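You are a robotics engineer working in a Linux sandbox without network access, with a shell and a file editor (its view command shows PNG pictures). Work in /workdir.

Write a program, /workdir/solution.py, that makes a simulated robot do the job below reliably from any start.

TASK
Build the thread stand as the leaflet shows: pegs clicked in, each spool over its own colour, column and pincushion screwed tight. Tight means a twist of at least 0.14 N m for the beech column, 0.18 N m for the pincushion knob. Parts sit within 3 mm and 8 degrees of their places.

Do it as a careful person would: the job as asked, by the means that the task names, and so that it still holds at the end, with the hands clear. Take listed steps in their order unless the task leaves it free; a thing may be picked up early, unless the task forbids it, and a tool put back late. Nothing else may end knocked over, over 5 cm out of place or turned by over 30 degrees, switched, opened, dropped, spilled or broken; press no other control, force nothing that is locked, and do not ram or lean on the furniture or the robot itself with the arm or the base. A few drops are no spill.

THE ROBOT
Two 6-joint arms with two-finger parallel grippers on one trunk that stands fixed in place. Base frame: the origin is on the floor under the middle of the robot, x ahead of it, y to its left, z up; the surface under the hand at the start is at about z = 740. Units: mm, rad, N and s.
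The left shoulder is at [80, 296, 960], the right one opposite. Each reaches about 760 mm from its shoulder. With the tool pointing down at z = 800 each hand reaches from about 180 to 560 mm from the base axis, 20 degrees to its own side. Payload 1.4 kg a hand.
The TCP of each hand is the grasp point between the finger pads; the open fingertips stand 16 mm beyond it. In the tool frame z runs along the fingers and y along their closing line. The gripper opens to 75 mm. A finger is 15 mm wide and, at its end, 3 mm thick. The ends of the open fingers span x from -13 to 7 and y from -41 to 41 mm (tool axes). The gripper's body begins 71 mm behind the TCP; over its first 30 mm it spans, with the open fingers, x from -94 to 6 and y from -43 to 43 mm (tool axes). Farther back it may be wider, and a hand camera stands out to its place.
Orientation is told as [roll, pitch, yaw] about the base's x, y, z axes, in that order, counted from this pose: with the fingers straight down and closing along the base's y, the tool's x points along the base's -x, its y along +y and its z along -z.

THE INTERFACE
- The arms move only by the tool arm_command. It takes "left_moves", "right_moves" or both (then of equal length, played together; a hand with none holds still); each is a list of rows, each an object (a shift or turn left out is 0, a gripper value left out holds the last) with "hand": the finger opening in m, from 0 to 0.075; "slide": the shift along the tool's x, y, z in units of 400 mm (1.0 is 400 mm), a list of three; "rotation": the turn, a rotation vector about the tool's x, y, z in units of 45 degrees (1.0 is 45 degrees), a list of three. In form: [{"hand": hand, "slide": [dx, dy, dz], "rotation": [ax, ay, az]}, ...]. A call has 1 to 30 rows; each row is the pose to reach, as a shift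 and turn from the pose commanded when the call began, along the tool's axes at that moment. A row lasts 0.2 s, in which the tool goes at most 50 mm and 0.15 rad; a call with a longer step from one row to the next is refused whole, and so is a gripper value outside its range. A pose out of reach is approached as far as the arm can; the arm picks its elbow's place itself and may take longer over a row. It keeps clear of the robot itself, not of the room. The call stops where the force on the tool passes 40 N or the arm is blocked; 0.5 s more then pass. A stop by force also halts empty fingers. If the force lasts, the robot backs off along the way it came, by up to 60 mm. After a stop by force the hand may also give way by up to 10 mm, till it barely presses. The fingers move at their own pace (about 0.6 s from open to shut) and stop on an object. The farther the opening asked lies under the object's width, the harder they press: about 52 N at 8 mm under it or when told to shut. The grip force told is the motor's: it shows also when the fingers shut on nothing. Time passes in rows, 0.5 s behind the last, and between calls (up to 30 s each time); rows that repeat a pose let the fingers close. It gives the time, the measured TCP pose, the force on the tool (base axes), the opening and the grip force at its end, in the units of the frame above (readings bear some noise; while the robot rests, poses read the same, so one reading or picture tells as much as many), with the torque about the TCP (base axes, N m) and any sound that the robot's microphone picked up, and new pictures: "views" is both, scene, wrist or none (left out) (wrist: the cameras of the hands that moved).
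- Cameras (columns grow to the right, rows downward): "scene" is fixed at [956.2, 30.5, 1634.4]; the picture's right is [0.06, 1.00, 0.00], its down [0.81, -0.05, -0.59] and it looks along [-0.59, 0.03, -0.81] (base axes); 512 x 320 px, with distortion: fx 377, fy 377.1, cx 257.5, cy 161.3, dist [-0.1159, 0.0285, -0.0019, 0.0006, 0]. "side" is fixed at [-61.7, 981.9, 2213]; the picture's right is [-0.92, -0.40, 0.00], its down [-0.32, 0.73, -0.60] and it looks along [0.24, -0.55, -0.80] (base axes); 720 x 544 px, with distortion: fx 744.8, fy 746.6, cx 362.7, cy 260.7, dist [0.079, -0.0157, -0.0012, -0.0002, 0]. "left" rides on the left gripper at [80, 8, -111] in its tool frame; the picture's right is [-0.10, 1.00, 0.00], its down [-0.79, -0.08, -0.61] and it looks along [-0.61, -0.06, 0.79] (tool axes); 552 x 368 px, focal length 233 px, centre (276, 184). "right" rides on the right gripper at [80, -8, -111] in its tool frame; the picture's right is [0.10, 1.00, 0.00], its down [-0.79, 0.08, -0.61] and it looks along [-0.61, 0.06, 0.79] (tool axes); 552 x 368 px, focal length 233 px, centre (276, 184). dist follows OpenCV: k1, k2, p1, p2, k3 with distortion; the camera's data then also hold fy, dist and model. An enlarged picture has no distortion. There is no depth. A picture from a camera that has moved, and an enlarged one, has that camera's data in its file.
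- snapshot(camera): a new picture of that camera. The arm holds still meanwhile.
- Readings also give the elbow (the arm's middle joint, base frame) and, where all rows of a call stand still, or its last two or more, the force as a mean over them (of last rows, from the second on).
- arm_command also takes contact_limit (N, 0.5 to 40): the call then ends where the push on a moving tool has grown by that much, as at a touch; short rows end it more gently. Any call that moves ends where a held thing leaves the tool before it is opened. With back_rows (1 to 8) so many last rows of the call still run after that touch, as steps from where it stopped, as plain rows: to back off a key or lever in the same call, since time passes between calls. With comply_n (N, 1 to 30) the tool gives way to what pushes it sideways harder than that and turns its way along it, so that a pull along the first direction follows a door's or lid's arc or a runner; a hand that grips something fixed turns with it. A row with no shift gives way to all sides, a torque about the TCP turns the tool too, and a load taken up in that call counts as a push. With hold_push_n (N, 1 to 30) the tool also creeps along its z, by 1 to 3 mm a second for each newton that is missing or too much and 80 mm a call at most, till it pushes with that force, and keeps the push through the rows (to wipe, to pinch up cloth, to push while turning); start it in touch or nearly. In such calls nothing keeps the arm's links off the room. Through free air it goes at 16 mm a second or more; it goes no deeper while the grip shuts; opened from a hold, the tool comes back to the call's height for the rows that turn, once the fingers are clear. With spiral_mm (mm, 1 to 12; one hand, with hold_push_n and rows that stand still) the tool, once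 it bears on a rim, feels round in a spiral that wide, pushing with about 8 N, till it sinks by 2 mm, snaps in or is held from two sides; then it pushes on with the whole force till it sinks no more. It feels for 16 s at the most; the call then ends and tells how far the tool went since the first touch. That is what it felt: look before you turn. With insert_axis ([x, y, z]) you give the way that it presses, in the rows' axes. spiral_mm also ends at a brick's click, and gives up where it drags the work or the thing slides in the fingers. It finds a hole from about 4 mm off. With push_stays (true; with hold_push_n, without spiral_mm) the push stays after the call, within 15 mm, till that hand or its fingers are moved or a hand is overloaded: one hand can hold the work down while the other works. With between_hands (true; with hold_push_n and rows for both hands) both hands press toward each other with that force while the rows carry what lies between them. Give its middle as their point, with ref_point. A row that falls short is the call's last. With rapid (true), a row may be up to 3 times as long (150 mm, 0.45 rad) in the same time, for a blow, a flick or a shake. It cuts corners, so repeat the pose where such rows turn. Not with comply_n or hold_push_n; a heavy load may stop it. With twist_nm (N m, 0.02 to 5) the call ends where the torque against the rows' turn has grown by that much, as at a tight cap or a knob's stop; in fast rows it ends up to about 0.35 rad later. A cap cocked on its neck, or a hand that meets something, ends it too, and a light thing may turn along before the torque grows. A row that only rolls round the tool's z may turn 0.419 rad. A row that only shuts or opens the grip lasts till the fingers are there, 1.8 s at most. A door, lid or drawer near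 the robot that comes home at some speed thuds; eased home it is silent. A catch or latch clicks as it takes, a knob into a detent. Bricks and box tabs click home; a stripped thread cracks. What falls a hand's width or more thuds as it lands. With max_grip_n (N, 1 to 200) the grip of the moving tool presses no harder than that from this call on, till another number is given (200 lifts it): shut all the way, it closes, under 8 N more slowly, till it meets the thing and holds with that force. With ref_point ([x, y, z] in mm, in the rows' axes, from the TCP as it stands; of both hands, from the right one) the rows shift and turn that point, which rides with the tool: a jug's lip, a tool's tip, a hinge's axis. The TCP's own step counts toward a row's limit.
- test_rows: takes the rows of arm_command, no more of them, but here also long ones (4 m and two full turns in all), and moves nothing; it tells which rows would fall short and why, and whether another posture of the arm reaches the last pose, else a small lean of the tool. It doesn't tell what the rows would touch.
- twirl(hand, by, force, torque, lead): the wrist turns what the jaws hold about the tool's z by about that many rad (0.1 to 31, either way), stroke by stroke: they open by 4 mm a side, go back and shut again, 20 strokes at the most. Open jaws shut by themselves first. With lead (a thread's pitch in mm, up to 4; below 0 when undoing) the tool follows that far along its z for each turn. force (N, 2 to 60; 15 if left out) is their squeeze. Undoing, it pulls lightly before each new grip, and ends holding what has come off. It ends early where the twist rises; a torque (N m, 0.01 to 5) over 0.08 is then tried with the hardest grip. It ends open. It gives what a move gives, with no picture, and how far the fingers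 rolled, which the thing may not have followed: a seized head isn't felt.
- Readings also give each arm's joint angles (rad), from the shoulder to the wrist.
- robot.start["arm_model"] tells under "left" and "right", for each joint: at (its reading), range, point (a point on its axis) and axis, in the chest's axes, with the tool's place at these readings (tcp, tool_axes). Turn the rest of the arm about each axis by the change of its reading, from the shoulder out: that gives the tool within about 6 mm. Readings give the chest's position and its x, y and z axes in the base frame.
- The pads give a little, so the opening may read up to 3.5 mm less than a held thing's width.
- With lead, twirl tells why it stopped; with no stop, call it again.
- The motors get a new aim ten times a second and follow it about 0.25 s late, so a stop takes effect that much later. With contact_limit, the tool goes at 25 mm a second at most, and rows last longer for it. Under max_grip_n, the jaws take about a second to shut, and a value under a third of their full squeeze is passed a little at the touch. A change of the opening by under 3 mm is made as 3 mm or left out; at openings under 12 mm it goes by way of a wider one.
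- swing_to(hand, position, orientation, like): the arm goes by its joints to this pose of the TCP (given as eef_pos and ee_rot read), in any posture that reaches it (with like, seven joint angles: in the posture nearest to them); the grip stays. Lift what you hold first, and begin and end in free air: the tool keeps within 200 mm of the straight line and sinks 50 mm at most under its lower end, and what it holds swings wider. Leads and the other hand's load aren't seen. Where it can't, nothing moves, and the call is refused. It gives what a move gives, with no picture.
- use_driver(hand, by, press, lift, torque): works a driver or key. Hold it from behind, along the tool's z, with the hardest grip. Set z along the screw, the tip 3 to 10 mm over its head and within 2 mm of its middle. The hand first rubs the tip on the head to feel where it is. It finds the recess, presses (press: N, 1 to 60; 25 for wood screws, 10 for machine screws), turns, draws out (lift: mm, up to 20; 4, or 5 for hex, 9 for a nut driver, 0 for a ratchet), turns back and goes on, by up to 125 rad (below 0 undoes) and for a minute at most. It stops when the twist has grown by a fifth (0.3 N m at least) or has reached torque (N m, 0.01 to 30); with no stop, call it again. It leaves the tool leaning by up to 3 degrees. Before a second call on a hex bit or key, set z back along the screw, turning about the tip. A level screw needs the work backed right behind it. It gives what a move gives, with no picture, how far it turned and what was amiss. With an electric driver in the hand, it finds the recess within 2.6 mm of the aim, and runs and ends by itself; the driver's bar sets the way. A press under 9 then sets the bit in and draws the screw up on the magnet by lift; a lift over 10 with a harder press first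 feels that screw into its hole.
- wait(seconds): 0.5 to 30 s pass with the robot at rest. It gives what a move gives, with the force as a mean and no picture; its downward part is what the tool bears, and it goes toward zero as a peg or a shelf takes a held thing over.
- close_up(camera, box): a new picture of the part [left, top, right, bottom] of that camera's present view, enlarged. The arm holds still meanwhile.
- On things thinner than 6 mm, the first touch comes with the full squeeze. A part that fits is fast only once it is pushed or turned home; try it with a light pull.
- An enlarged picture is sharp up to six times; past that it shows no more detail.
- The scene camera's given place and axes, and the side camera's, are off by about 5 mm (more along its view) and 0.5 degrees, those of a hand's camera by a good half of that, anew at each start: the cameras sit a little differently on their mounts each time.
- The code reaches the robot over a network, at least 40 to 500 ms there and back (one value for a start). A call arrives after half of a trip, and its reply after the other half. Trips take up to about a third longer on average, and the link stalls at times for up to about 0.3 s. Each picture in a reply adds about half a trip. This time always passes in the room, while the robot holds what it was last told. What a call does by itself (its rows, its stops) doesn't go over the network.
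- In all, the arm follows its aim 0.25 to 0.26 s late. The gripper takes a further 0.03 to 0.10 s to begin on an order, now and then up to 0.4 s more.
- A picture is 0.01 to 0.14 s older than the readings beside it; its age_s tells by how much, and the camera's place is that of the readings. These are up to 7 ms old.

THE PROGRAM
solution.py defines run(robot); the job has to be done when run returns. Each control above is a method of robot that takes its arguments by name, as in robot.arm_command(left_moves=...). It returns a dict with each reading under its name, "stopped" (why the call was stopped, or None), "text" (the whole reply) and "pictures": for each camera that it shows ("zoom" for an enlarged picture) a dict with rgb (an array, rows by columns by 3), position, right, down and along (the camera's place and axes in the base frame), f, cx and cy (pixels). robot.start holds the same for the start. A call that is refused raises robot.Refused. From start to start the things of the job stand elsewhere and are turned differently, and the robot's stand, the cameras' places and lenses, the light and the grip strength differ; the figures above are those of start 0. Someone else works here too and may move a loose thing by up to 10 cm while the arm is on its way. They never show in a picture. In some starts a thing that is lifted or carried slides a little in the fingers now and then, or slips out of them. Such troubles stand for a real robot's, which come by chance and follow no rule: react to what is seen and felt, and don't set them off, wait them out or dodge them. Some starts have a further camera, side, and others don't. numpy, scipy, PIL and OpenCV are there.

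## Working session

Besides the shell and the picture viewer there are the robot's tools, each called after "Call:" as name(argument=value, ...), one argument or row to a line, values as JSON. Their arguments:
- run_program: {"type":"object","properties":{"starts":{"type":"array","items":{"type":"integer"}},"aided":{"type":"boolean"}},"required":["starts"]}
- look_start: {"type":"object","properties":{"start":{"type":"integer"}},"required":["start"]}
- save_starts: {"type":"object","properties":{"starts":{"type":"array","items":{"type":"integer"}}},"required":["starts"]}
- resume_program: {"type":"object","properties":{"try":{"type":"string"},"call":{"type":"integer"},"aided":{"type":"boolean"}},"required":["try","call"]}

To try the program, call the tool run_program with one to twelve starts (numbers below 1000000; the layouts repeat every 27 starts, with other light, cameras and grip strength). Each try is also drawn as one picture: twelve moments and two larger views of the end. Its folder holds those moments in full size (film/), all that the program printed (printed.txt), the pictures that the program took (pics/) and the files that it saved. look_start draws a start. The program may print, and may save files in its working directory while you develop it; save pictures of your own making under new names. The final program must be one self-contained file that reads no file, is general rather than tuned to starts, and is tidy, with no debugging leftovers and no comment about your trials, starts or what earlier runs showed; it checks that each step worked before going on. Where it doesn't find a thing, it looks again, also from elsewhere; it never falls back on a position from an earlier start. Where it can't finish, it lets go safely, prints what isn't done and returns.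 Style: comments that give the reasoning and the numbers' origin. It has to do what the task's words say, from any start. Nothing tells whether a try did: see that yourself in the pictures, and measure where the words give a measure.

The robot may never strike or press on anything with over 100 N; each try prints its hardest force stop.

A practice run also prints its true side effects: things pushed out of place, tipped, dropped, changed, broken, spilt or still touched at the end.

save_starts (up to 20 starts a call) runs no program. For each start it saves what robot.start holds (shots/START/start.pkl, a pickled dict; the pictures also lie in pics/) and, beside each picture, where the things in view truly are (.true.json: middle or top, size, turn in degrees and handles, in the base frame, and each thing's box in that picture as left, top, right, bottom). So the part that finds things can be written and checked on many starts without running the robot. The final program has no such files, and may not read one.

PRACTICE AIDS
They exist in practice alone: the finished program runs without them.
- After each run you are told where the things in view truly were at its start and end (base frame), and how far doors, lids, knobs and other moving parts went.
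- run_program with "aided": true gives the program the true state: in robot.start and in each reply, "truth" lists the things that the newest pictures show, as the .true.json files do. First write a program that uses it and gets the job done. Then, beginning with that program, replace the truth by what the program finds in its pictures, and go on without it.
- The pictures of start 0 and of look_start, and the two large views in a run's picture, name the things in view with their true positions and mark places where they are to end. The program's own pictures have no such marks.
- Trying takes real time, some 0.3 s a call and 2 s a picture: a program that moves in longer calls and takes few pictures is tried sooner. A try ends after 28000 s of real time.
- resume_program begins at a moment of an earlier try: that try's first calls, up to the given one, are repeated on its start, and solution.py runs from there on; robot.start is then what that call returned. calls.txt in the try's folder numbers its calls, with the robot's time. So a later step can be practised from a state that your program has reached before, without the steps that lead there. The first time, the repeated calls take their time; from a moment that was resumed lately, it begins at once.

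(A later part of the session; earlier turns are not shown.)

View /workdir/v/m.png

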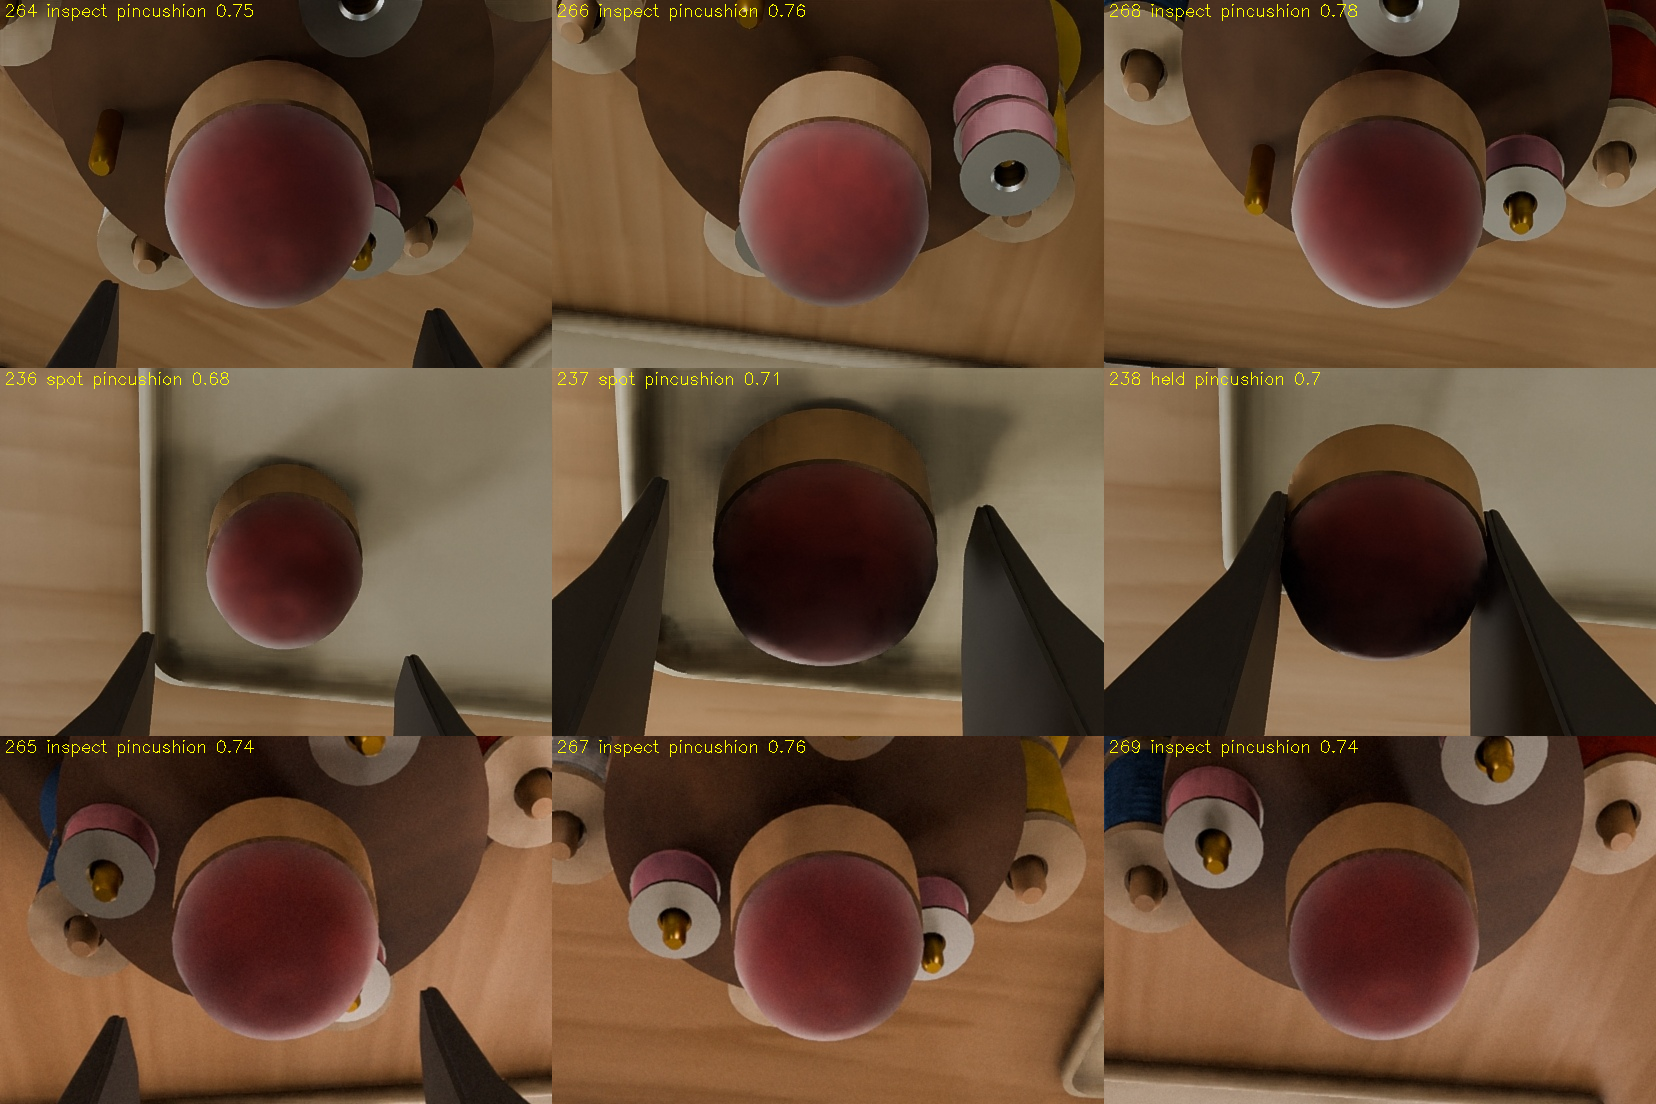

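```bash
cd /workdir && awk '/PLAN shelf/{f=1} /PLAN pincushion/{f=0} f' runs/026_start7/notes.txt | cut -c1-170
```

```text
PLAN shelf call 478 t=935 real 1273 [(np.float64(0.5), 'left', 10)]
     #164 spot shelf sup 0.80 cov 0.95 [-3.4 -1.6  0.9] [-0.1 -0.1 -6.8] T(455 309 757 y-72 t0)
      new slots shelf True
   down [-1.1  0.8 -2. ] [-0.2  0.1  0.2]
     #165 spot shelf sup 0.79 cov 0.92 [ 0.3  0.2 -0.1] [-0.1 -0.1 -0.1] T(455 309 757 y-72 t0)
   aimed [-1.4  0.5 -1.9] [-0.2  0.1  0.3]
   shut shelf 20.5
     #166 held shelf sup 0.80 cov 0.85 [ 0.4  0.  -0.1] [ 0.  -0.1  0.1] T(453 309 786 y-72 t0)
     #167 held shelf sup 0.71 cov 0.85 [ 0.  0. -0.] [-0. -0.  0.] T(366 40 903 y-78 t3)
     #168 base base sup 0.55 cov 0.54 [ 0.1 -0.6 -0. ] [ 0.3 -0.3  0.1] T(364 42 760 y162 t0)
   line_up aside 0.5 tilt 0.1 height 19.1
     #169 held shelf sup 0.68 cov 0.85 [ 0.  0. -0.] [-0. -0. -0.] T(364 41 890 y-78 t1)
     #170 base base sup 0.56 cov 0.54 [ 0.2  0.6 -0.2] [ 0.2 -0.2 -0.1] T(364 42 760 y162 t0)
   line_up aside 0.6 tilt 0.1 height 6.1
   aimed [-0.4  0.4]
   lowered [-0.2  0.8 -8.2] [-0.8  0.6  1.7]
     #171 base base sup 0.56 cov 0.53 [0.9 0.7 0.4] [ 0.3 -0.3  0.1] T(364 42 760 y162 t0)
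   slid [-1.5 -0.8  1.1] [ 0.7  1.  -0.4]
     #172 base base sup 0.49 cov 0.84 [-0.6 -0.7 -0.1] [ 0.  -0.6 -0.1] T(364 42 760 y162 t0)
     #173 inspect shelf sup 0.68 cov 0.94 [-0.8  0.  -0.1] [-0.1  0.1  0. ] T(363 42 849 y-78 t0)
   excess -0.798090883429622
PRINT The shelf is on.
PLAN bobbin call 500 t=977 real 1333 [(np.float64(2.0), 'right', 10), (np.float64(2.1), 'right', 10), (np.float64(2.5), 'right', 20)]
     #174 spot bobbin sup 0.59 cov 1.00 [0.7 1.4 1.5] [ 0.4 -0.1 -0.1] T(445 -111 750 y-19 t0)
      new slots bobbin True
   down [-4.  -1.7  6.7] [-0.7  0.8  0.4]
     #175 spot bobbin sup 0.70 cov 1.00 [-0.8 -0.5 -0.1] [ 0.2  0.1 -0. ] T(445 -111 750 y-19 t0)
   aimed [-2.6 -0.4  7.1] [-0.5  0.7  0.4]
   shut bobbin 19.5
     #176 held bobbin sup 0.77 cov 0.80 [-0.4 -0.1 -1. ] [ 1.5 -0.2  4.1] T(442 -111 780 y-23 t1)
     #177 held bobbin sup 0.70 cov 0.79 [-0. -0. -0.] [ 0.  0. -0.] T(400 54 885 y-14 t2)
     #178 base base sup 0.64 cov 0.43 [ 0.3  0.4 -0. ] [0.  0.1 0.2] T(364 42 760 y162 t0)
     #179 inspect shelf sup 0.68 cov 0.73 [ 0.1 -0.1 -0. ] [ 0.1  0.  -0.1] T(363 42 849 y-78 t0)
   line_up aside 2.8 tilt 0.4 height 17.3
     #180 held bobbin sup 0.73 cov 0.79 [-0. -0. -0.] [ 0.  0. -0.] T(396 50 873 y-14 t0)
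     #181 base base sup 0.63 cov 0.50 [-0.3 -0.4 -0. ] [-0.   0.2 -0.1] T(364 42 760 y162 t0)
     #182 inspect shelf sup 0.70 cov 0.78 [ 0.2 -0.  -0. ] [-0.   0.1  0. ] T(363 42 849 y-78 t0)
   line_up aside 3.7 tilt 0.3 height 5.9
   aimed [1.8 0.2]
     #183 held bobbin sup 0.75 cov 0.79 [-0. -0. -0.] [ 0.  0. -0.] T(400 51 874 y-14 t1)
     #184 base base sup 0.64 cov 0.47 [0.3 0.7 0.2] [ 0.  -0.1  0.1] T(364 42 760 y162 t0)
     #185 inspect shelf sup 0.70 cov 0.76 [-0.1 -0.   0. ] [ 0.1 -0.1  0. ] T(363 42 849 y-78 t0)
   line_up aside 1.5 tilt 0.4 height 6.7
   aimed [ 0.3 -0.3]
   lowered [-1.3  0.1 -6.6] [-2.2 -3.9  2.4]
     #186 base base sup 0.58 cov 0.53 [ 0.1 -0.4  0. ] [-0.   0.   0.1] T(364 42 760 y162 t0)
   slid [-1.   1.   2.3] [1.5 2.1 0.6]
     #187 base base sup 0.54 cov 0.57 [-1.   0.5 -0. ] [-0.1 -0.2  0.1] T(364 42 760 y162 t0)
     #188 inspect shelf sup 0.71 cov 0.79 [-0.2 -0.   0. ] [-0.1  0.   1.7] T(363 42 849 y-77 t0)
     #189 inspect bobbin sup 0.74 cov 0.95 [ 0.4 -0.5  0.5] [ 0.1 -0.   0.5] T(398 50 849 y-15 t0)
   excess 0.4903242790956119
PRINT The bobbin is on.
PLAN bobbin call 551 t=1050 real 1443 [(np.float64(1.7), 'right', 10), (np.float64(1.9), 'right', 10)]
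     #190 spot bobbin sup 0.67 cov 1.00 [-0.4  1.6  1. ] [ 0.1 -0.2  0. ] T(376 -271 750 y136 t0)
      new slots bobbin True
   down [-5.  -2.2 -0.7] [-0.1  0.9 -0.1]
     #191 spot bobbin sup 0.78 cov 1.00 [-0.8  0.7  0.3] [ 0.1 -0.1 -0. ] T(376 -271 750 y136 t0)
   aimed [-2.8 -0.9 -0.9] [0.2 0.6 0.1]
   shut bobbin 19.5
     #192 held bobbin sup 0.67 cov 0.68 [-0.2 -0.1 -1. ] [-0.9 -1.4 -4.7] T(377 -273 780 y136 t1)
     #193 held bobbin sup 0.77 cov 0.68 [0.2 0.  0.1] [0.4 3.4 3.3] T(342 72 892 y164 t1)
     #194 base base sup 0.63 cov 0.71 [-0.   0.9  0.1] [ 0.  -0.1  0.1] T(364 42 760 y162 t0)
     #195 inspect shelf sup 0.74 cov 0.90 [-0.2 -0.   0.1] [ 0.  -0.1  0. ] T(363 42 849 y-77 t0)
   line_up aside 0.8 tilt 3.3 height 25.0
     #196 held bobbin sup 0.70 cov 0.67 [-0. -0. -0.] [ 0.  0. -0.] T(342 69 872 y164 t0)
     #197 base base sup 0.64 cov 0.69 [ 0.2 -1.3 -0. ] [ 0.   0.1 -0.2] T(364 42 760 y162 t0)
     #198 inspect shelf sup 0.76 cov 0.82 [ 0.1 -0.   0. ] [0.  0.1 0.3] T(363 42 849 y-77 t0)
   line_up aside 2.0 tilt 0.5 height 4.7
   aimed [-0.4 -0.4]
   lowered [-1.6 -1.2 -6.9] [-3.5 -4.2  2.6]
     #199 base base sup 0.49 cov 0.70 [ 1.1 -0.2 -0.3] [-0.3  0.1 -0. ] T(364 42 760 y162 t0)
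   slid [-1.  -1.1  1.3] [-4.  -6.3 -1.3]
     #200 base base sup 0.47 cov 0.77 [-0.4  1.6  1.1] [0.1 0.1 0.2] T(364 42 760 y162 t0)
     #201 inspect shelf sup 0.75 cov 0.84 [0.3 0.5 0.3] [ 0.2 -0.1  3.1] T(364 43 849 y-73 t0)
     #202 inspect bobbin sup 0.43 cov 0.95 [ 1.2  0.7 -0.7] [-0.   0.8 16.2] T(339 66 849 y164 t0)
   excess 0.4311496201108136
PRINT The bobbin is on.
PLAN bobbin call 590 t=1106 real 1538 [(np.float64(1.8), 'right', 10)]
     #203 spot bobbin sup 0.60 cov 1.00 [0.6 2.9 0.8] [ 0.2 -0.4 -0. ] T(308 -250 750 y-13 t0)
      new slots bobbin True
     #204 spot bobbin sup 0.58 cov 1.00 [ 0.3 -0.2  0.1] [ 0.3 -0.4 -0. ] T(308 -250 750 y-13 t0)
   down [-2.6 -0.3 -0.8] [-0.1  0.5  0. ]
     #205 spot bobbin sup 0.74 cov 1.00 [-0.5 -0.1  0.3] [ 0.1 -0.3 -0. ] T(308 -250 750 y-13 t0)
   aimed [-2.1 -0.2 -1. ] [-0.1  0.5  0. ]
   shut bobbin 18.5
     #206 held bobbin sup 0.62 cov 0.65 [ 0.  -0.  -0.4] [0.  0.7 0. ] T(310 -249 784 y-13 t1)
     #207 held bobbin sup 0.72 cov 0.64 [-0.  0. -0.] [ 0. -0. -0.] T(359 12 890 y23 t4)
     #208 base base sup 0.63 cov 0.79 [-0.4  1.2 -0.1] [0.1 0.  0. ] T(364 42 760 y162 t0)
     #209 inspect shelf sup 0.69 cov 0.67 [ 0.1 -0.1 -0. ] [ -0.    0.2 -48.3] T(364 43 849 y-73 t0)
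   line_up aside 41.5 tilt 9.4 height 22.2
     #210 held bobbin sup 0.72 cov 0.64 [-0. -0. -0.] [-0. -0.  0.] T(335 28 879 y23 t2)
     #211 base base sup 0.56 cov 0.81 [ 0.1 -1.   0.1] [-0.  0.  0.] T(364 42 760 y162 t0)
     #212 inspect shelf sup 0.72 cov 0.56 [ 0.   0.1 -0. ] [-0.1 -0.  48.5] T(364 43 849 y-73 t0)
   line_up aside 39.6 tilt 8.3 height 11.0
     #213 held bobbin sup 0.72 cov 0.64 [-0.  0. -0.] [-0. -0.  0.] T(355 9 875 y23 t2)
     #214 base base sup 0.63 cov 0.79 [ 1.2 -0.4 -0.1] [ 0.  -0.  -0.2] T(364 42 760 y162 t0)
     #215 inspect shelf sup 0.74 cov 0.54 [-0. -0. -0.] [ -0.   -0.  -70.3] T(364 43 849 y-73 t0)
   line_up aside 57.7 tilt 12.5 height 7.5
     #216 held bobbin sup 0.73 cov 0.64 [-0. -0. -0.] [-0. -0.  0.] T(332 38 874 y23 t2)
     #217 base base sup 0.55 cov 0.80 [-0.7  0.3 -0. ] [-0.  -0.   0.2] T(364 42 760 y162 t0)
     #218 inspect shelf sup 0.71 cov 0.65 [-0.  0.  0.] [ -0.1   0.  -49.8] T(364 43 849 y-73 t0)
   line_up aside 34.4 tilt 7.1 height 6.4
     #219 held bobbin sup 0.69 cov 0.64 [-0.  0. -0.] [ 0. -0. -0.] T(339 67 875 y23 t2)
     #220 base base sup 0.54 cov 0.73 [ 0.3 -0.1  0. ] [-0. -0. -0.] T(364 42 760 y162 t0)
     #221 inspect shelf sup 0.70 cov 0.80 [-0.   0.1 -0. ] [-0.  -0.1  0.1] T(364 43 849 y-73 t0)
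   line_up aside 1.7 tilt 0.4 height 7.4
   aimed [-0.  0.]
   lowered [-0.5 -1.4 -6.5] [-6.6 -7.1  0.8]
     #222 base base sup 0.50 cov 0.74 [ 0.2 -0.1  0.3] [ 0.1 -0.  -0.1] T(364 42 760 y162 t0)
   slid [-1.6 -0.6 11.6] [3.9 6.2 4.7]
   coaxed [-0.9 -0.5 11.8] [0.7 2.  7. ]
     #223 base base sup 0.41 cov 0.79 [-1.5  0.8  0.2] [0.5 0.4 0.4] T(364 42 760 y162 t0)
     #224 inspect shelf sup 0.68 cov 0.83 [ 0.6 -0.7 -0.2] [ 0.   0.2 -0.3] T(364 42 849 y-73 t0)
     #225 inspect bobbin sup 0.75 cov 0.96 [ 0.3 -0.8 12. ] [-0.1 -0.1  0.1] T(339 65 849 y164 t0)
   excess 11.5691378863806
     #226 base base sup 0.50 cov 0.52 [ 0.8 -0.1  0.1] [-0.  -0.2 -0.2] T(364 42 760 y162 t0)
     #227 inspect shelf sup 0.72 cov 0.61 [-0.1 -0.1 -0. ] [ 0.  -0.2  0.1] T(364 42 849 y-73 t0)
     #228 inspect bobbin sup 0.68 cov 1.00 [-0.1 -0.6  0.9] [0.  0.  1.1] T(339 65 861 y22 t0)
   excess 11.473540573743364
     #229 base base sup 0.55 cov 0.78 [ 2.  -2.4  0.3] [-0.   0.1 -0.3] T(364 42 760 y162 t0)
     #230 inspect shelf sup 0.77 cov 0.84 [0.1 0.1 0. ] [-0.   0.1  0.2] T(364 42 849 y-73 t0)
     #231 inspect bobbin sup 0.68 cov 1.00 [-0.1 -0.3  0.8] [ 0.  -0.2  1.8] T(339 65 861 y22 t0)
   excess 12.36347001167593
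     #232 base base sup 0.45 cov 0.71 [-1.3  1.7 -0.3] [ 0.  -0.3  0.1] T(364 42 760 y162 t0)
   shut bobbin 18.5
     #233 base base sup 0.30 cov 0.68 [-1.1  1.4  0.3] [ 0.4  0.  -0.2] T(364 42 760 y162 t0)
     #234 inspect shelf sup 0.72 cov 0.63 [ 0.1 -0.3 -0.1] [ 0.1 -0.2 -6.5] T(365 41 849 y-81 t0)
     #235 inspect bobbin sup 0.48 cov 0.95 [  0.7  -0.1 -10.5] [ 0.1 -0.3 -5.6] T(343 68 861 y43 t0)
   excess 0.969700387525996
PRINT The bobbin is on.
```

```bash
cd /workdir && cat src/x_side.py; cat src/p7_plan.py
```

```text
def setup(robot):
    robot = spy(robot); bench = Bench(robot); watch(bench); arm = bench.arms[0]
    calibrate(bench, arm); T = robot.start['truth']
    off = bench.base.place - [t for t in T if 'base' in t['name']][0]['centre']
    for t in T:
        for name, kind in (('peg', PEG), ('column', COLUMN), ('shelf', SHELF)):
            if name in t['name']: bench.things.append(Thing(kind, shift([*(t['centre'] + off)[:2], kind.foot])))
    bench.leaflet = bench.base.place[0] + 190; bench.floor = TRAY + 60
    seats = [s for s in leaflet(bench) if s.kind is PEG]
    options = [h for h in holds(bench, [t for t in bench.things if t.kind is PEG]) if h.arm is arm]
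    _, hold, seat = transfers(bench, seats, options)[0]
    pick(bench, hold); bench.gauge(arm)
    return robot, bench, arm, seat, hold


def run(robot):
    robot, bench, arm, seat, hold = setup(robot); peg = arm.held; other = bench.arms[1]
    bench.travel(arm, shift([400, 120, 980]) @ hand_turn(0, 0)); bench.gauge(arm)
    target = peg.place + 20 * Z
    opts = grid(np.arange(0.6, 1.7, 0.1), np.arange(1.0, 1.4, 0.05))
    tools = shift(target) @ hand_turn(opts[:, 0], opts[:, 1]) @ shift(-270 * bench.SIGHT - other.lens[:3, 3])
    cost = abs(opts[:, 0] - 1.57) + 3 * abs(opts[:, 1] - 1.27); cost[other.margin(tools) < 0.03] = np.inf
    k = cost.argmin(); print(opts[k], cost[k], tools[k][:3, 3])
    bench.travel(other, tools[k], 75)
    for yaw in (opts[k, 0] - np.pi / 2, 0.8, opts[k, 0]):
        bench.travel(arm, shift([400, 120, 980]) @ hand_turn(yaw, 0)); bench.gauge(arm)
        view = bench.look(other, peg, 4); seen(view, 'side')
        view = View.take(other, peg.place + 25 * Z + 60 * grid(*[(-1, 1)] * 3)); seen(view, 'side')


# ---------------------------------------------------------------------------------------- choosing grips

YAWS = np.radians(np.arange(0, 360, 10))
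LEANS = np.radians(np.arange(-70, 71, 10))
PICK_PLAY, RELEASE_PLAY = 16.0, 10.0      # the fingers open this much wider than the part


class Seat:
    """Where a part is to go: a place on the base, or on the part of another seat."""

    def __init__(self, kind, under, place, colour=None, yaw=0.0):
        self.kind, self.under, self.own, self.colour = kind, under, shift(place) @ about(Z, yaw), colour
        self.part, self.done = None, False       # a part that is on it may still have to be pressed or screwed

    def __str__(self):
        return str(Thing(self.kind, None, self.colour))

    @property
    def host(self):
        return self.under.part if isinstance(self.under, Seat) else self.under

    @property
    def pose(self):
        return self.host.pose @ self.own

    @property
    def skew(self):
        """How far its part is turned from the way it is to stand."""
        return self.kind.least_turn(yaw_of(inv(self.pose) @ self.part.pose))

    def takes(self, thing):
        return thing.kind is self.kind and thing.colour == self.colour and not thing.mounted


class Hold:
    """A way to hold a thing: with which arm, how the thing then sits in the tool's axes, and at what cost."""

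    def __init__(self, cost, thing, arm, lean, grasp):
        self.cost, self.thing, self.arm, self.lean, self.grasp = cost, thing, arm, lean, grasp


def pad(lean):
    """The point of the pads that goes onto a part's axis, set so that a leaning axis stays between them."""
    return np.array([4 * np.sin(lean) - 0.7, 0.0, 11.0])


def grips(kind, lean, yaws=YAWS):
    """The tool's poses round a part, in the part's axes. The fingertips' corners stay above its foot."""
    corners = carry(hand_turn(0.0, lean), grid((FINGER_FRONT[0], FINGER_BACK), [0], FINGER_Z[:1]) - pad(lean))
    return shift(max(kind.hold, 1 - corners[:, 2].min()) * Z) @ hand_turn(yaws, lean) @ shift(-pad(lean))


def flip(kind):
    return shift(kind.shape.top * Z) @ about(X, np.pi)


def lean_cost(lean):
    """A leaning hand needs more room, sees less and aims worse."""
    return (lean / 0.5) ** 2


def rate(bench, arm, tools, opening, solids, watch):
    """The cost of working at each of these poses; infinite where the arm can't or the hand doesn't fit.

    Costs of up to about 4 each are laid on little room, on a blocked view of the points to watch, on
    joints near their limits, and on coming near the leaflet.
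    """
    cost = np.full(len(tools), np.inf)
    margin = arm.margin(tools)
    able = margin > 0
    if able.any():
        tools, q = tools[able], arm.joints(tools[able])
        room = bench.clearance(tools, hand_points(opening), solids)
        hidden = np.array([blocked(watch, eye, solids + (0, 0, 2.5, 0, 0)).mean() for eye in (tools @ arm.lens)[:, :3, 3]])
        cost[able] = (np.where(room > 2, 4 * np.maximum(1 - room / 14, 0) ** 2, np.inf) + 4 * hidden
                      + 2 * np.maximum(1 - margin[able] / 0.3, 0) ** 2 + 0.1 * q[:, ROLL] ** 2
                      + bench.overhang(tools) / 30)
    return cost


def rate_picks(bench, arm, thing, lean):
    """The grips on a loose thing at one lean, as the tool's poses in the thing's axes, and their costs."""
    kind, own = thing.kind, grips(thing.kind, lean)
    if kind.reversible and not thing.upright:
        own = np.concatenate([own, flip(kind) @ own])
    tools, rims = thing.pose @ own, carry(thing.pose, kind.shape.rims())
    cost = rate(bench, arm, tools, kind.width + PICK_PLAY, bench.solids(thing), rims[::4])
    able = np.flatnonzero(np.isfinite(cost))
    if len(able):
        points = hand_points(kind.width + 8)
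        fits = gap(carry(own[able], points), kind.shape.solids) > 1.5
        fits &= carry(tools[able], points)[..., 2].min(1) > rims[:, 2].min() - 1
        cost[able[~fits]] = np.inf
    for closing in thing.failed:
        cost += 3 * (tools[:, :3, 1] @ closing) ** 8
    return own, cost


def rate_places(bench, arm, kind, grasp, pose):
    """The tool's poses that set a part, held as grasp says, on a seat at this pose, and their costs."""
    tools = pose @ about(Z, YAWS) @ inv(grasp)
    watch = carry(pose, np.c_[circle(kind.shape.radius + 3, 8), np.full(8, kind.lead + 1)])
    cost = rate(bench, arm, shift(kind.drop * Z) @ tools, kind.width + RELEASE_PLAY, bench.solids(arm.held), watch)
    cost += 2 * abs(kind.least_turn(YAWS))
    margin = arm.margin(shift((kind.lead + 10) * Z) @ tools)
    return tools, np.where(margin > 0, cost + 2 * np.maximum(1 - margin / 0.3, 0) ** 2, np.inf)


def rate_rests(bench, arm, kind, grasp, place):
    """The tool's poses that set a part down at a place, and their costs.

    It may be let go tilted by up to 0.6 of its tipping angle; it then drops onto its foot by itself.
    """
    radius = kind.shape.solids[0, 2]
    tilts = span(0.6 * np.arctan(2 * radius / kind.shape.top) - 0.08, 0.16)
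    axis = grasp[1, :3]                                           # the closing line, in the part's axes
    poses = shift(place + np.outer(radius * abs(np.sin(tilts)) + 1, Z))[:, None] @ about(Z, YAWS) @ about(axis, tilts)[:, None]
    tools = (poses @ inv(grasp)).reshape(-1, 4, 4)
    cost = rate(bench, arm, tools, kind.width + RELEASE_PLAY, bench.solids(arm.held), place[None] + 5 * Z)
    return tools, cost + np.repeat(4 * abs(tilts), len(YAWS))


def holds(bench, things):
    """All ways to hold one of these things, the cheapest first."""
    found = [Hold(0.0, thing, thing.host, None, thing.own) for thing in things if thing.host]
    for thing in () if found else things:
        for arm in bench.free_arms:
            for lean in LEANS:
                own, cost = rate_picks(bench, arm, thing, lean)
                if np.isfinite(cost.min()):
                    cost += lean_cost(lean) + 0.3 * (arm is not bench.working)
                    found.append(Hold(cost.min(), thing, arm, lean, upended(thing.kind, inv(own[cost.argmin()]))))
    return sorted(found, key=lambda hold: hold.cost)


def upended(kind, grasp):
    """A part that is alike at both ends has its foot at the end that points away from the hand."""
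    return grasp @ flip(kind) if kind.reversible and grasp[2, 2] > 0 else grasp


def cheapest(options, rating):
    """The least sum of a hold's cost and of the costs that rating gives for it, and that hold."""
    best = (np.inf, None)
    for hold in options:
        if hold.cost < best[0]:
            best = min(best, (hold.cost + rating(hold)[1].min(), hold), key=lambda one: one[0])
    return best


def transfers(bench, seats, options):
    """For each seat that can be filled: the least cost, the hold for it and the seat; the cheapest first."""
    found = [(*cheapest([hold for hold in options if seat.takes(hold.thing)],
                        lambda hold: rate_places(bench, hold.arm, seat.kind, hold.grasp, seat.pose)), seat)
             for seat in seats]
    return sorted((one for one in found if one[1]), key=lambda one: one[0])


def best_grip(bench, part, angle=0.0):
    """How to grip a mounted part so that it can be turned by an angle: the arm, the lean and the hand's yaw."""
    ways = []
    for arm in bench.free_arms:
        for lean in LEANS:
            tools, turned = (shift(part.place) @ grips(part.kind, lean, yaws) for yaws in (YAWS, YAWS + angle))
            cost = rate(bench, arm, tools, part.kind.width + RELEASE_PLAY, bench.solids(part), part.place[None] + 200 * Z)
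            cost[(arm.margin(turned) < 0) | (abs(arm.joints(turned) - arm.joints(tools))[:, ROLL] > 2)] = np.inf
            ways.append((cost.min() + lean_cost(lean) + 0.3 * (arm is not bench.working), arm, lean, YAWS[cost.argmin()]))
    cost, *way = min(ways, key=lambda way: way[0])
    if np.isinf(cost):
        raise Setback(f"no hand can grip the {part}")
    return way


def best_stroke(bench, part):
    """How to turn a mounted part clockwise: the arm, the lean, and the hand's first and last yaw."""
    kind, best = part.kind, (np.inf, None)
    for arm in bench.free_arms:
        for lean in sorted(LEANS, key=abs):
            if lean_cost(lean) > best[0]:
                break
            tools = shift(part.place) @ grips(kind, lean)
            able = rate(bench, arm, tools, kind.width + RELEASE_PLAY, bench.solids(part), part.place[None] + 200 * Z) < 5
            # A step from one yaw to the next is no step if the roll joint would have to go right round.
            roll = arm.joints(tools)[:, ROLL]
            steps = able & np.roll(able, 1) & (abs(roll - np.roll(roll, 1)) < 1)
            runs = [np.cumprod(np.roll(steps, -first - 1)[::-1]).sum() for first in range(len(YAWS))]
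            first, angle = YAWS[np.argmax(runs)], min(max(runs) * YAWS[1], 3.0)
            spare = (max(runs) * YAWS[1] - angle) / 2
            if angle:
                cost = 4 / angle + lean_cost(lean) + 0.3 * (arm is not bench.working)
                best = min(best, (cost, (arm, lean, first - spare, first - spare - angle)), key=lambda one: one[0])
    if best[1] is None:
        raise Setback(f"no hand can turn the {part}")
    return best[1]
```

```bash
cd /workdir && grep -n "SETBACK\|PRINT The .* isn't\|!!" runs/026_start{0,1,12}/notes.txt | grep -v "pincushion\|snap" | cut -c1-220; n=$(grep -n "SETBACK" runs/026_start0/notes.txt | head -1 | cut -d: -f1); sed -n "$((n-22)),$((n+40))p" runs/026_start0/notes.txt | cut -c1-170
```

```text
runs/026_start0/notes.txt:168:      !! 249 stopped in row 2 (left hand): the force on the tool passed its limit at 42 N (the readings are from after the stop); the commanded pose is now the measured one
runs/026_start0/notes.txt:170:SETBACK the left arm was stopped: stopped in row 2 (left hand): the force on the tool passed its limit at 42 N (the readings are from after the stop); the commanded pose is now the measured 
runs/026_start0/notes.txt:317:SETBACK the left arm was stopped: out of reach call 420 t=832 real 1070
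runs/026_start0/notes.txt:320:PRINT The yellow spool isn't where it was expected; looking for it.
runs/026_start0/notes.txt:326:SETBACK the yellow spool has turned up elsewhere call 432 t=862 real 1099
runs/026_start1/notes.txt:60:PRINT The base isn't where it was expected; looking for it.
runs/026_start1/notes.txt:65:SETBACK the base has been found again call 92 t=206 real 231
runs/026_start1/notes.txt:70:PRINT The base isn't where it was expected; looking for it.
runs/026_start1/notes.txt:75:SETBACK the base has been found again call 97 t=222 real 243
runs/026_start12/notes.txt:498:SETBACK the bobbin can't be taken as planned call 608 t=1235 real 1769
runs/026_start12/notes.txt:549:SETBACK the bobbin can't be lined up with its seat call 663 t=1332 real 1908
     #56 base base sup 0.71 cov 0.62 [-0.6  0.9  0.8] [-0.  -0.1  0. ] T(443 81 760 y92 t0)
   line_up aside 1.2 tilt 0.4 height 8.0
   aimed [0.  0.3]
   lowered [-0.9 -0.  -0. ] [-7.2  3.9  3.7]
   coaxed [ 1.7  2.1 -4.2] [-4.2  2.2  4.2]
     #57 base base sup 0.69 cov 0.65 [1.3 2.1 0.9] [ 0.  -0.2  0.2] T(443 81 760 y92 t0)
   pressed 8 [ 0.4  0.9 -5.2] [-5.1  3.   9.8] False
   pressed 11 [-0.2 -0.1 -6.5] [ 0.  -0.9 13.9] False
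      !! 238 heard: snap
   pressed 14 [-0.6  0.3 -9.5] [-14.1   6.8  14.8] True
     #58 base base sup 0.70 cov 0.68 [-5.4 -1.7  3.2] [-0.  -0.5  0.1] T(443 81 760 y92 t0)
     #59 inspect peg sup 0.62 cov 1.00 [-0.3  0.3  2.2] [ 0.3 -0.1  0.8] T(505 82 798 y-120 t1)
   excess 1.756247056891071
PRINT The peg is on.
PLAN peg call 243 t=526 real 659 [(np.float64(0.2), 'left', np.float64(0.0)), (np.float64(0.2), 'left', np.float64(0.0)), (np.float64(0.3), 'left', np.float64(0.0)), (np.
     #60 spot peg sup 0.70 cov 1.00 [-2.5 -2.2 -1.3] [ 0.2  0.1 -1.3] T(352 265 780 y-88 t0)
      new slots peg True
   down [-1.4  2.5 -1.2] [-0.1  0.9  0.4]
     #61 spot peg sup 0.81 cov 0.93 [ 1.  -0.2  1.4] [ 4.9 -1.1 -0. ] T(351 263 781 y-88 t5)
   aimed [ 0.4  0.3 -2. ] [-1.1  0.3  0.2]
      !! 249 stopped in row 2 (left hand): the force on the tool passed its limit at 42 N (the readings are from after the stop); the commanded pose is now the measured o
PRINT Setback: the left arm was stopped: stopped in row 2 (left hand): the force on the tool passed its limit at 42 N (the readings are from after the stop); the commande
SETBACK the left arm was stopped: stopped in row 2 (left hand): the force on the tool passed its limit at 42 N (the readings are from after the stop); the commanded pose 
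PLAN peg call 253 t=547 real 680 [(np.float64(0.2), 'left', np.float64(0.0)), (np.float64(0.2), 'left', np.float64(0.0)), (np.float64(0.3), 'left', np.float64(0.0)), (np.
     #62 spot peg sup 0.72 cov 1.00 [ 0.2  0.6 -1.3] [-0.  -0.2 -0. ] T(353 265 780 y-88 t0)
   down [ 0.3 -1.5 -1.1] [-0.  -0.1 -0.3]
     #63 spot peg sup 0.85 cov 1.00 [ 0.4 -1.7  0.4] [-0.   0.2 -0. ] T(353 265 780 y-88 t0)
   aimed [-0.2  0.2 -1.3] [-0.  -0.1 -0.3]
   shut peg 6.8
     #64 held peg sup 0.74 cov 0.43 [ 0.2 -0.2 -0.3] [0.  0.3 0.1] T(355 265 816 y-89 t0)
     #65 held peg sup 0.74 cov 0.44 [ 0. -0.  0.] [-0. -0.  0.] T(462 22 830 y-120 t3)
     #66 base base sup 0.74 cov 0.60 [ 3.9  0.3 -2.6] [ 0.   0.4 -0.2] T(443 81 760 y92 t0)
   line_up aside 4.8 tilt 0.6 height 19.0
     #67 held peg sup 0.66 cov 0.44 [ 0.1  0.  -0. ] [-0.  0. -0.] T(463 22 822 y-119 t2)
     #68 base base sup 0.73 cov 0.60 [-0.6 -0.8 -0. ] [0.1 0.4 0.1] T(443 81 760 y92 t0)
   line_up aside 1.9 tilt 0.1 height 11.1
   aimed [ 0.2 -0. ]
   lowered [-0.7  0.5 -1.1] [-6.9  5.6  2.4]
   coaxed [-0.7  0.2 -0.9] [-1.1  0.3  7.2]
   MISSED (0, 0)
     #69 held peg sup 0.69 cov 0.44 [-0.4 -0.  -0.3] [ 0.1 -1.3  0.3] T(460 25 821 y-119 t0)
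     #70 base base sup 0.72 cov 0.64 [ 0.  -0.1  0.1] [ 0.   0.2 -0.1] T(443 81 760 y92 t0)
   line_up aside 7.2 tilt 0.6 height 12.4
     #71 held peg sup 0.76 cov 0.44 [0.3 0.  0.3] [0.  0.6 0. ] T(469 18 819 y-119 t1)
     #72 base base sup 0.76 cov 0.53 [-1.3 -0.9  0.5] [-0.   0.1  0. ] T(443 81 760 y92 t0)
   line_up aside 4.4 tilt 0.9 height 10.1
   aimed [-0.4  0.1]
     #73 held peg sup 0.72 cov 0.44 [-0.  0. -0.] [ 0.  0. -0.] T(465 20 819 y-119 t0)
     #74 base base sup 0.73 cov 0.58 [ 0.4  1.5 -0.2] [0.1 0.1 0.1] T(443 81 760 y92 t0)
   line_up aside 2.0 tilt 1.0 height 10.2
   aimed [-0.1 -0.3]
   lowered [-0.2  1.  -0.7] [-3.7  1.5  2.5]
   coaxed [ 1.3  0.4 -5.2] [ 3.4 -2.6  6.6]
     #75 base base sup 0.73 cov 0.62 [0.7 0.8 0.7] [0.  0.  0.2] T(443 81 760 y92 t0)
   pressed 8 [ 0.1 -0.5 -6.4] [-13.9   9.3   9. ] False
      !! 289 heard: snap
   pressed 11 [ -0.2  -0.7 -10. ] [-4.3  3.1 11.5] True
     #76 base base sup 0.72 cov 0.63 [-2.5 -2.1  5.4] [-0.1 -0.8  0.1] T(443 81 760 y92 t0)
      new slots base False
     #77 inspect peg sup 0.80 cov 1.00 [-0.2  0.   2.9] [ 0.4 -0.   1.5] T(464 22 798 y-119 t1)
   excess 2.6865703392642817
PRINT The peg is on.
PLAN peg call 294 t=609 real 772 [(np.float64(0.2), 'left', np.float64(0.0)), (np.float64(0.2), 'left', np.float64(0.0)), (np.float64(0.3), 'left', np.float64(0.0))]
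```

```bash
cd /workdir && sed -n 296,330p runs/026_start0/notes.txt | cut -c1-170; sed -n 50,78p runs/026_start1/notes.txt | cut -c1-170; sed -n '243,252p;416,424p' runs/026_start0/texts.txt | cut -c1-260
```

```text
   aimed [-1.9  0.1 -1.6] [0.6 0.5 4.1]
   shut spool 28.7
     #114 held red spool sup 0.74 cov 0.85 [-0.5 -0.1 -0.1] [ 2.8 -0.2  3.1] T(463 -231 791 y163 t1)
     #115 held red spool sup 0.67 cov 0.85 [-0.  0. -0.] [ 0.  0. -0.] T(510 84 880 y-125 t2)
     #116 base base sup 0.56 cov 0.55 [-0.2 -0.4 -0. ] [ 0.1 -0.2 -0.1] T(443 81 760 y92 t0)
     #117 inspect peg sup 0.73 cov 1.00 [-0.6  1.4 -1. ] [-0.7  0.2 -9.8] T(505 82 798 y-120 t0)
   line_up aside 4.7 tilt 1.6 height 29.5
     #118 held red spool sup 0.63 cov 0.85 [-0.  0. -0.] [ 0.  0. -0.] T(508 84 862 y-125 t1)
     #119 base base sup 0.63 cov 0.65 [ 2.1 -1.1 -0.3] [-0.  -0.3 -0.1] T(443 81 760 y92 t0)
     #120 inspect peg sup 0.79 cov 0.84 [-0.1  0.3 -0. ] [ 0.2 -0.1  6.9] T(505 82 798 y-120 t0)
   line_up aside 1.4 tilt 0.2 height 11.1
   aimed [-0.3  0.2]
   lowered [-3.2 -1.3 -6.7] [-8.2 -5.8  0.8]
     #121 base base sup 0.63 cov 0.69 [-1.8  0.7  0.2] [-0.1 -0.1 -0. ] T(443 81 760 y92 t0)
   slid [-0.1 -0.8  3.3] [0.2 1.2 0.3]
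     #122 base base sup 0.59 cov 0.78 [-0.6  0.5 -0.5] [-0.1 -0.1  0.1] T(443 81 760 y92 t0)
     #123 inspect red spool sup 0.76 cov 0.93 [ 0.3 -0.   0.4] [ 0.3 -0.4  2. ] T(505 83 803 y-125 t0)
   excess 0.38740445347218627
PRINT The red spool is on.
PLAN spool call 417 t=814 real 1058 [(np.float64(0.5), 'right', 20), (np.float64(0.5), 'right', 20), (np.float64(0.6), 'right', 20), (np.float64(1.4), 'left', 30)]
PRINT Setback: the left arm was stopped: out of reach.
SETBACK the left arm was stopped: out of reach call 420 t=832 real 1070
PLAN spool call 422 t=834 real 1073 [(np.float64(0.8), 'right', 20), (np.float64(0.8), 'right', 20), (np.float64(0.9), 'right', 20), (np.float64(1.1), 'left', 30)]
     #124 spot yellow spool sup 0.07 cov 0.93 [ 17.2 -13.    2.7] [-0.6 -0.6  0. ] T(363 -148 764 y120 t0)
PRINT The yellow spool isn't where it was expected; looking for it.
     #126 confirm yellow spool sup 0.68 cov 1.00 [-1.8  0.2  0.2] [-0.5 -0.   0. ] T(363 -148 764 y120 t0)
      new slots yellow spool True
     #127 spot yellow spool sup 0.73 cov 0.70 [ 0.3 -0.2  0.8] [-0.2  0.   0. ] T(363 -148 764 y120 t0)
hunted yellow spool [ 378.3 -147.1  743.7] 0.0 T(363 -148 764 y120 t0)
PRINT Setback: the yellow spool has turned up elsewhere.
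SETBACK the yellow spool has turned up elsewhere call 432 t=862 real 1099
PLAN spool call 434 t=866 real 1103 [(np.float64(0.5), 'right', 20), (np.float64(0.6), 'right', 20), (np.float64(0.6), 'right', 20), (np.float64(0.9), 'left', 20)]
     #128 spot yellow spool sup 0.74 cov 1.00 [-0.4 -0.4 -2. ] [-0.1  0.4  0.6] T(363 -148 764 y120 t0)
   down [0.8 0.4 1.3] [-0.4  0.  -0.4]
     #129 spot yellow spool sup 0.77 cov 1.00 [ 0.3 -0.1 -0.3] [-0.2  0.4  1. ] T(363 -148 764 y120 t0)
   line_up aside 0.5 tilt 0.1 height 9.3
   aimed [0.3 0.4]
   lowered [ 0.1 -0.1 -1.2] [-6.1  2.2  3.2]
   coaxed [ 1.2 -0.2 -9.6] [-2.9  1.1  4. ]
     #36 base base sup 0.75 cov 0.66 [ 1.3 -0.2  0.8] [ 0.  -0.2 -0.1] T(505 45 760 y-86 t0)
   slid [-0.1  0.1  4.1] [-2.9  1.1  4. ]
   strokes left [  20.   40. -100.]
     #37 base base sup 0.65 cov 0.63 [-10.7  -1.6   7.1] [-0.1 -0.8 -0.6] T(505 45 760 y-86 t0)
      new slots base False
      REJECTED base
PRINT The base isn't where it was expected; looking for it.
     #38 find base sup 0.65 cov 1.00 [-0.8  0.3 -1.7] [-0.2 -0.3  0.1] T(505 45 760 y-86 t0)
   orient [20. 72. 96. 98. 73.]
      new slots base True
PRINT Setback: the base has been found again.
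SETBACK the base has been found again call 92 t=206 real 231
   strokes left [  20.   40. -100.]
     #39 base base sup 0.66 cov 0.63 [-10.4  -2.    7.9] [-0.  -0.9 -0.7] T(505 45 760 y-86 t0)
      new slots base False
      REJECTED base
PRINT The base isn't where it was expected; looking for it.
     #40 find base sup 0.65 cov 1.00 [ 0.1 -0.5 -0.7] [-0.2 -0.2 -0. ] T(505 45 760 y-86 t0)
   orient [20. 72. 96. 98. 73.]
      new slots base True
PRINT Setback: the base has been found again.
SETBACK the base has been found again call 97 t=222 real 243
   strokes left [  20.   40. -100.]
     #41 base base sup 0.66 cov 0.65 [-8.1 -1.9  6.4] [-0.2 -0.8 -0.7] T(505 45 760 y-86 t0)
      new slots base False
243 657.8 close_up [] t=None None | 
244 663.2 arm_command [19] t=532.6 None | 
245 663.7 close_up [] t=None None | 
246 667.6 arm_command [15] t=536.4 None | 
247 668.2 close_up [] t=None None | 
248 670.7 arm_command [3] t=537.8 None | 
249 672.0 arm_command [4] t=538.8 stopped in row 2 (left hand): the force on the tool passed its limit at 42 N (the readings are from after the stop); the commanded pose is now the measured one | stops so far: 1, the hardest at 42 N | stopped in row 2 (left ha
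250 672.9 swing_to [] t=539.6 None | stops so far: 1, the hardest at 42 N
251 674.1 arm_command [2] t=540.6 None | stops so far: 1, the hardest at 42 N
252 675.4 arm_command [4] t=542.2 None | stops so far: 1, the hardest at 42 N
416 1055.4 close_up [] t=None None | 
417 1056.4 close_up [] t=None None | 
418 1063.2 arm_command [30] t=822.8 None | stops so far: 1, the hardest at 42 N
419 1065.3 arm_command [12] t=825.8 None | stops so far: 1, the hardest at 42 N
420 1070.3 arm_command [30] t=832.2 None | left hand out of reach, approached as far as the arm can: row 29 (row 29: the arm can't take that pose from this posture; short by 9.0 mm and 0.0 rad) | stops so far: 1, the hardest at 42 N
421 1071.2 swing_to [] t=833.1 None | stops so far: 1, the hardest at 42 N
422 1072.0 arm_command [2] t=834.1 None | stops so far: 1, the hardest at 42 N
423 1077.4 arm_command [14] t=838.6 None | stops so far: 1, the hardest at 42 N
424 1077.8 close_up [] t=None None | 
```

```bash
cd /workdir && python3 vw.py 026_start0 60 61 62 63 026_start1 36 37; grep -E "^(244|246|248|249|418|419|420|422) " runs/026_start0/plays.txt; cat src/p1_geometry.py | sed -n 60,172p
```

```text
(368, 552, 3)
244 l glide travel 19 -445.3 1201.3 431.9 1449.3 -3.3 14.3 | 346.6 -889.6 1592.0 -731.3 4.2 30.7 | 353.0 -883.8 1590.6 -729.2 7.6 28.9 | 2.7 0.9 0.0
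246 l glide line 15 -92.2 317.4 2022.6 720.1 4.4 43.2 | -17.2 127.8 105.8 -238.2 -13.8 -56.3 | -8.1 137.6 97.4 -224.0 -16.9 -57.4 | 5.9 0.7 0.1
248 l kick aim 3 -100.3 455.0 2119.9 496.1 -12.5 -14.2 | 0.0 0.0 0.0 -8.6 -14.6 0.0 | 1.2 0.6 -0.9 -13.8 -15.3 3.1 | 2.6 -0.4 0.6
249 l relax shut 4 -99.1 455.6 2119.0 482.3 -27.8 -11.1 | 0.0 0.0 0.0 0.0 0.0 0.0 | -0.4 -8.9 -0.2 7.9 2.3 -1.1 | 0.1 0.7 -0.3
418 r glide travel 30 610.0 1077.9 805.4 803.2 470.0 681.1 | -1059.0 -822.2 705.2 532.1 -412.5 -571.6 | -1058.7 -786.2 683.9 510.2 -393.8 -544.3 | 8.7 -4.4 3.3
419 r glide travel 12 610.0 1077.9 805.4 803.2 470.0 681.1 | -1291.6 -922.6 853.4 582.7 -485.9 -681.3 | -1289.5 -927.8 840.2 590.5 -487.4 -681.5 | -1.5 1.6 0.6
420 l glide travel 30 672.6 177.8 1624.9 1417.8 9.2 40.9 | -1531.0 979.1 -1257.2 -285.1 -46.1 -49.7 | -1529.4 938.1 -1336.5 -139.8 -38.6 -53.3 | -1.8 2.3 1.7
422 l relax recover 2 -863.6 1105.5 334.0 1262.1 -18.5 -5.2 | 6.8 10.3 -43.7 15.9 -11.0 -7.2 | 0.4 -0.9 20.7 -9.6 0.1 -0.2 | 5.3 -6.6 0.7
    """The shift and the rotation vector, in the outer axes, that lead from origin to pose."""
    matrices = pose[..., :3, :3] @ np.swapaxes(origin[..., :3, :3], -1, -2)
    vectors = Rotation.from_matrix(matrices.reshape(-1, 3, 3)).as_rotvec()
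    return np.concatenate([(pose - origin)[..., :3, 3], vectors.reshape(matrices.shape[:-1])], -1)


def displaced(pose, step):
    """The inverse of difference."""
    moved = turn(step[..., 3:]) @ pose
    moved[..., :3, 3] = pose[..., :3, 3] + step[..., :3]
    return moved


def tilt_of(pose):
    return np.arccos(np.clip(pose[..., 2, 2], -1, 1))


def yaw_of(pose):
    return np.arctan2(pose[..., 1, 0] - pose[..., 0, 1], pose[..., 0, 0] + pose[..., 1, 1])


def unspun(pose):
    """The pose with the same axis whose y is level, as for a round thing that has toppled along its x."""
    return shift(pose[:3, 3]) @ about(Z, np.arctan2(pose[1, 2], pose[0, 2])) @ about(Y, tilt_of(pose))


def grid(*axes):
    """All combinations of the values on the axes, one to a row."""
    return np.stack(np.meshgrid(*axes, indexing="ij"), -1).reshape(-1, len(axes)).astype(float)


def span(half, step):
    return step * np.arange(-round(half / step), round(half / step) + 1)


def circle(radius, count):
    angles = np.arange(count) * 2 * np.pi / count
    return radius * np.c_[np.cos(angles), np.sin(angles)]


# ---------------------------------------------------------------------------------------- the arm's chain
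# The lengths and limits are those of robot.start["arm_model"], put in closed form so that thousands
# of hand poses can be weighed at once. The joints are heading, shoulder, elbow, wrist pitch, wrist
# yaw and roll; the first four move the wrist in one upright plane.

HEADING, SHOULDER, ELBOW, PITCH, YAW, ROLL = range(6)
MOUNT = np.array([60.0, 300.0, 0.0])             # the left heading axis, from the chest
SHOULDER_OUT, UPPER_ARM, FOREARM, WRIST = 20.0, 264.0, 252.24, 74.0
STRAIGHT = 0.2403                                # the elbow's reading when it is stretched
FLANGE_TO_TCP = shift([44.0, 0.0, 166.33])
DOWN = np.diag([-1.0, 1.0, -1.0, 1.0])           # the tool at roll, pitch and yaw 0
# The joints' ranges. The heading is kept to the front and the elbow to its bent side.
LOWEST = np.array([-1.8, -1.52, STRAIGHT + 0.05, -1.52, -1.52, -2.04])
HIGHEST = np.array([1.8, 2.04, 3.03, 1.52, 1.52, 2.04])
# A pose keeps this far inside them, as the commands have to lead the joints. The elbow keeps further
# from stretched, where it could no longer move the hand outward.
RESERVE = np.array([0.08, 0.08, 0.2, 0.08, 0.08, 0.08])


def unfold(q):
    """Joint angles -> heading, the wrist's reach and height, the hand's pitch, wrist yaw, roll."""
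    heading, shoulder, elbow, pitch, yaw, roll = np.moveaxis(q, -1, 0)
    forearm = shoulder + elbow - STRAIGHT
    reach = UPPER_ARM * np.sin(shoulder) + FOREARM * np.sin(forearm)
    height = UPPER_ARM * np.cos(shoulder) + FOREARM * np.cos(forearm)
    return np.stack([heading, reach, height, shoulder + elbow + pitch - np.pi, yaw, roll], -1)


def fold(unfolded, least_bend=0.0):
    """The inverse of unfold. A wrist that is too far out keeps its height and is drawn in."""
    heading, reach, height, hand, yaw, roll = np.moveaxis(unfolded, -1, 0)
    squares, product = UPPER_ARM ** 2 + FOREARM ** 2, 2 * UPPER_ARM * FOREARM
    reach = np.minimum(reach, np.sqrt(np.maximum(squares + product * np.cos(least_bend) - height ** 2, 0)))
    bend = np.arccos(np.clip((reach ** 2 + height ** 2 - squares) / product, -1, 1))
    shoulder = np.arctan2(reach, height) - np.arctan2(FOREARM * np.sin(bend), UPPER_ARM + FOREARM * np.cos(bend))
    elbow = bend + STRAIGHT
    return np.stack([heading, shoulder, elbow, hand + np.pi - shoulder - elbow, yaw, roll], -1)


def chain(q):
    """The tool's pose, from the arm's mount, if the arm were as its drawing says."""
    heading, reach, height, hand, yaw, roll = np.moveaxis(unfold(q), -1, 0)
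    wrist = shift(np.stack([SHOULDER_OUT + reach, 0 * reach, height], -1))
    return (about(Z, heading) @ wrist @ about(Y, hand) @ shift(-WRIST * Z)
            @ about(X, yaw) @ about(Z, roll) @ DOWN @ FLANGE_TO_TCP)


def unchain(pose):
    """The inverse of chain. A pose out of reach gives a stretched elbow."""
    flange = pose @ inv(FLANGE_TO_TCP) @ DOWN
    heading = np.arctan2(flange[..., 1, 3], flange[..., 0, 3])
    flange = about(Z, -heading) @ flange
    hand = np.arctan2(flange[..., 0, 2], flange[..., 2, 2])
    return fold(np.stack([heading,
                          flange[..., 0, 3] - SHOULDER_OUT + WRIST * np.sin(hand),
                          flange[..., 2, 3] + WRIST * np.cos(hand),
                          hand,
                          np.arcsin(np.clip(-flange[..., 1, 2], -1, 1)),
                          np.arctan2(flange[..., 1, 0], flange[..., 1, 1])], -1))


def jacobian(q):
    return difference(chain(q + 1e-5 * np.eye(6)), chain(q)).T / 1e-5


def leeway(q):
    """How far the joint nearest to a limit is from it; below 0 the pose can't be held."""
    return (np.minimum(q - LOWEST, HIGHEST - q) - RESERVE).min(-1)


def hand_turn(yaw, lean):
    """The hand pointing down, its fingers leaning away from its camera, turned by yaw."""
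    return about(Z, yaw) @ about(Y, -np.asarray(lean)) @ DOWN
```

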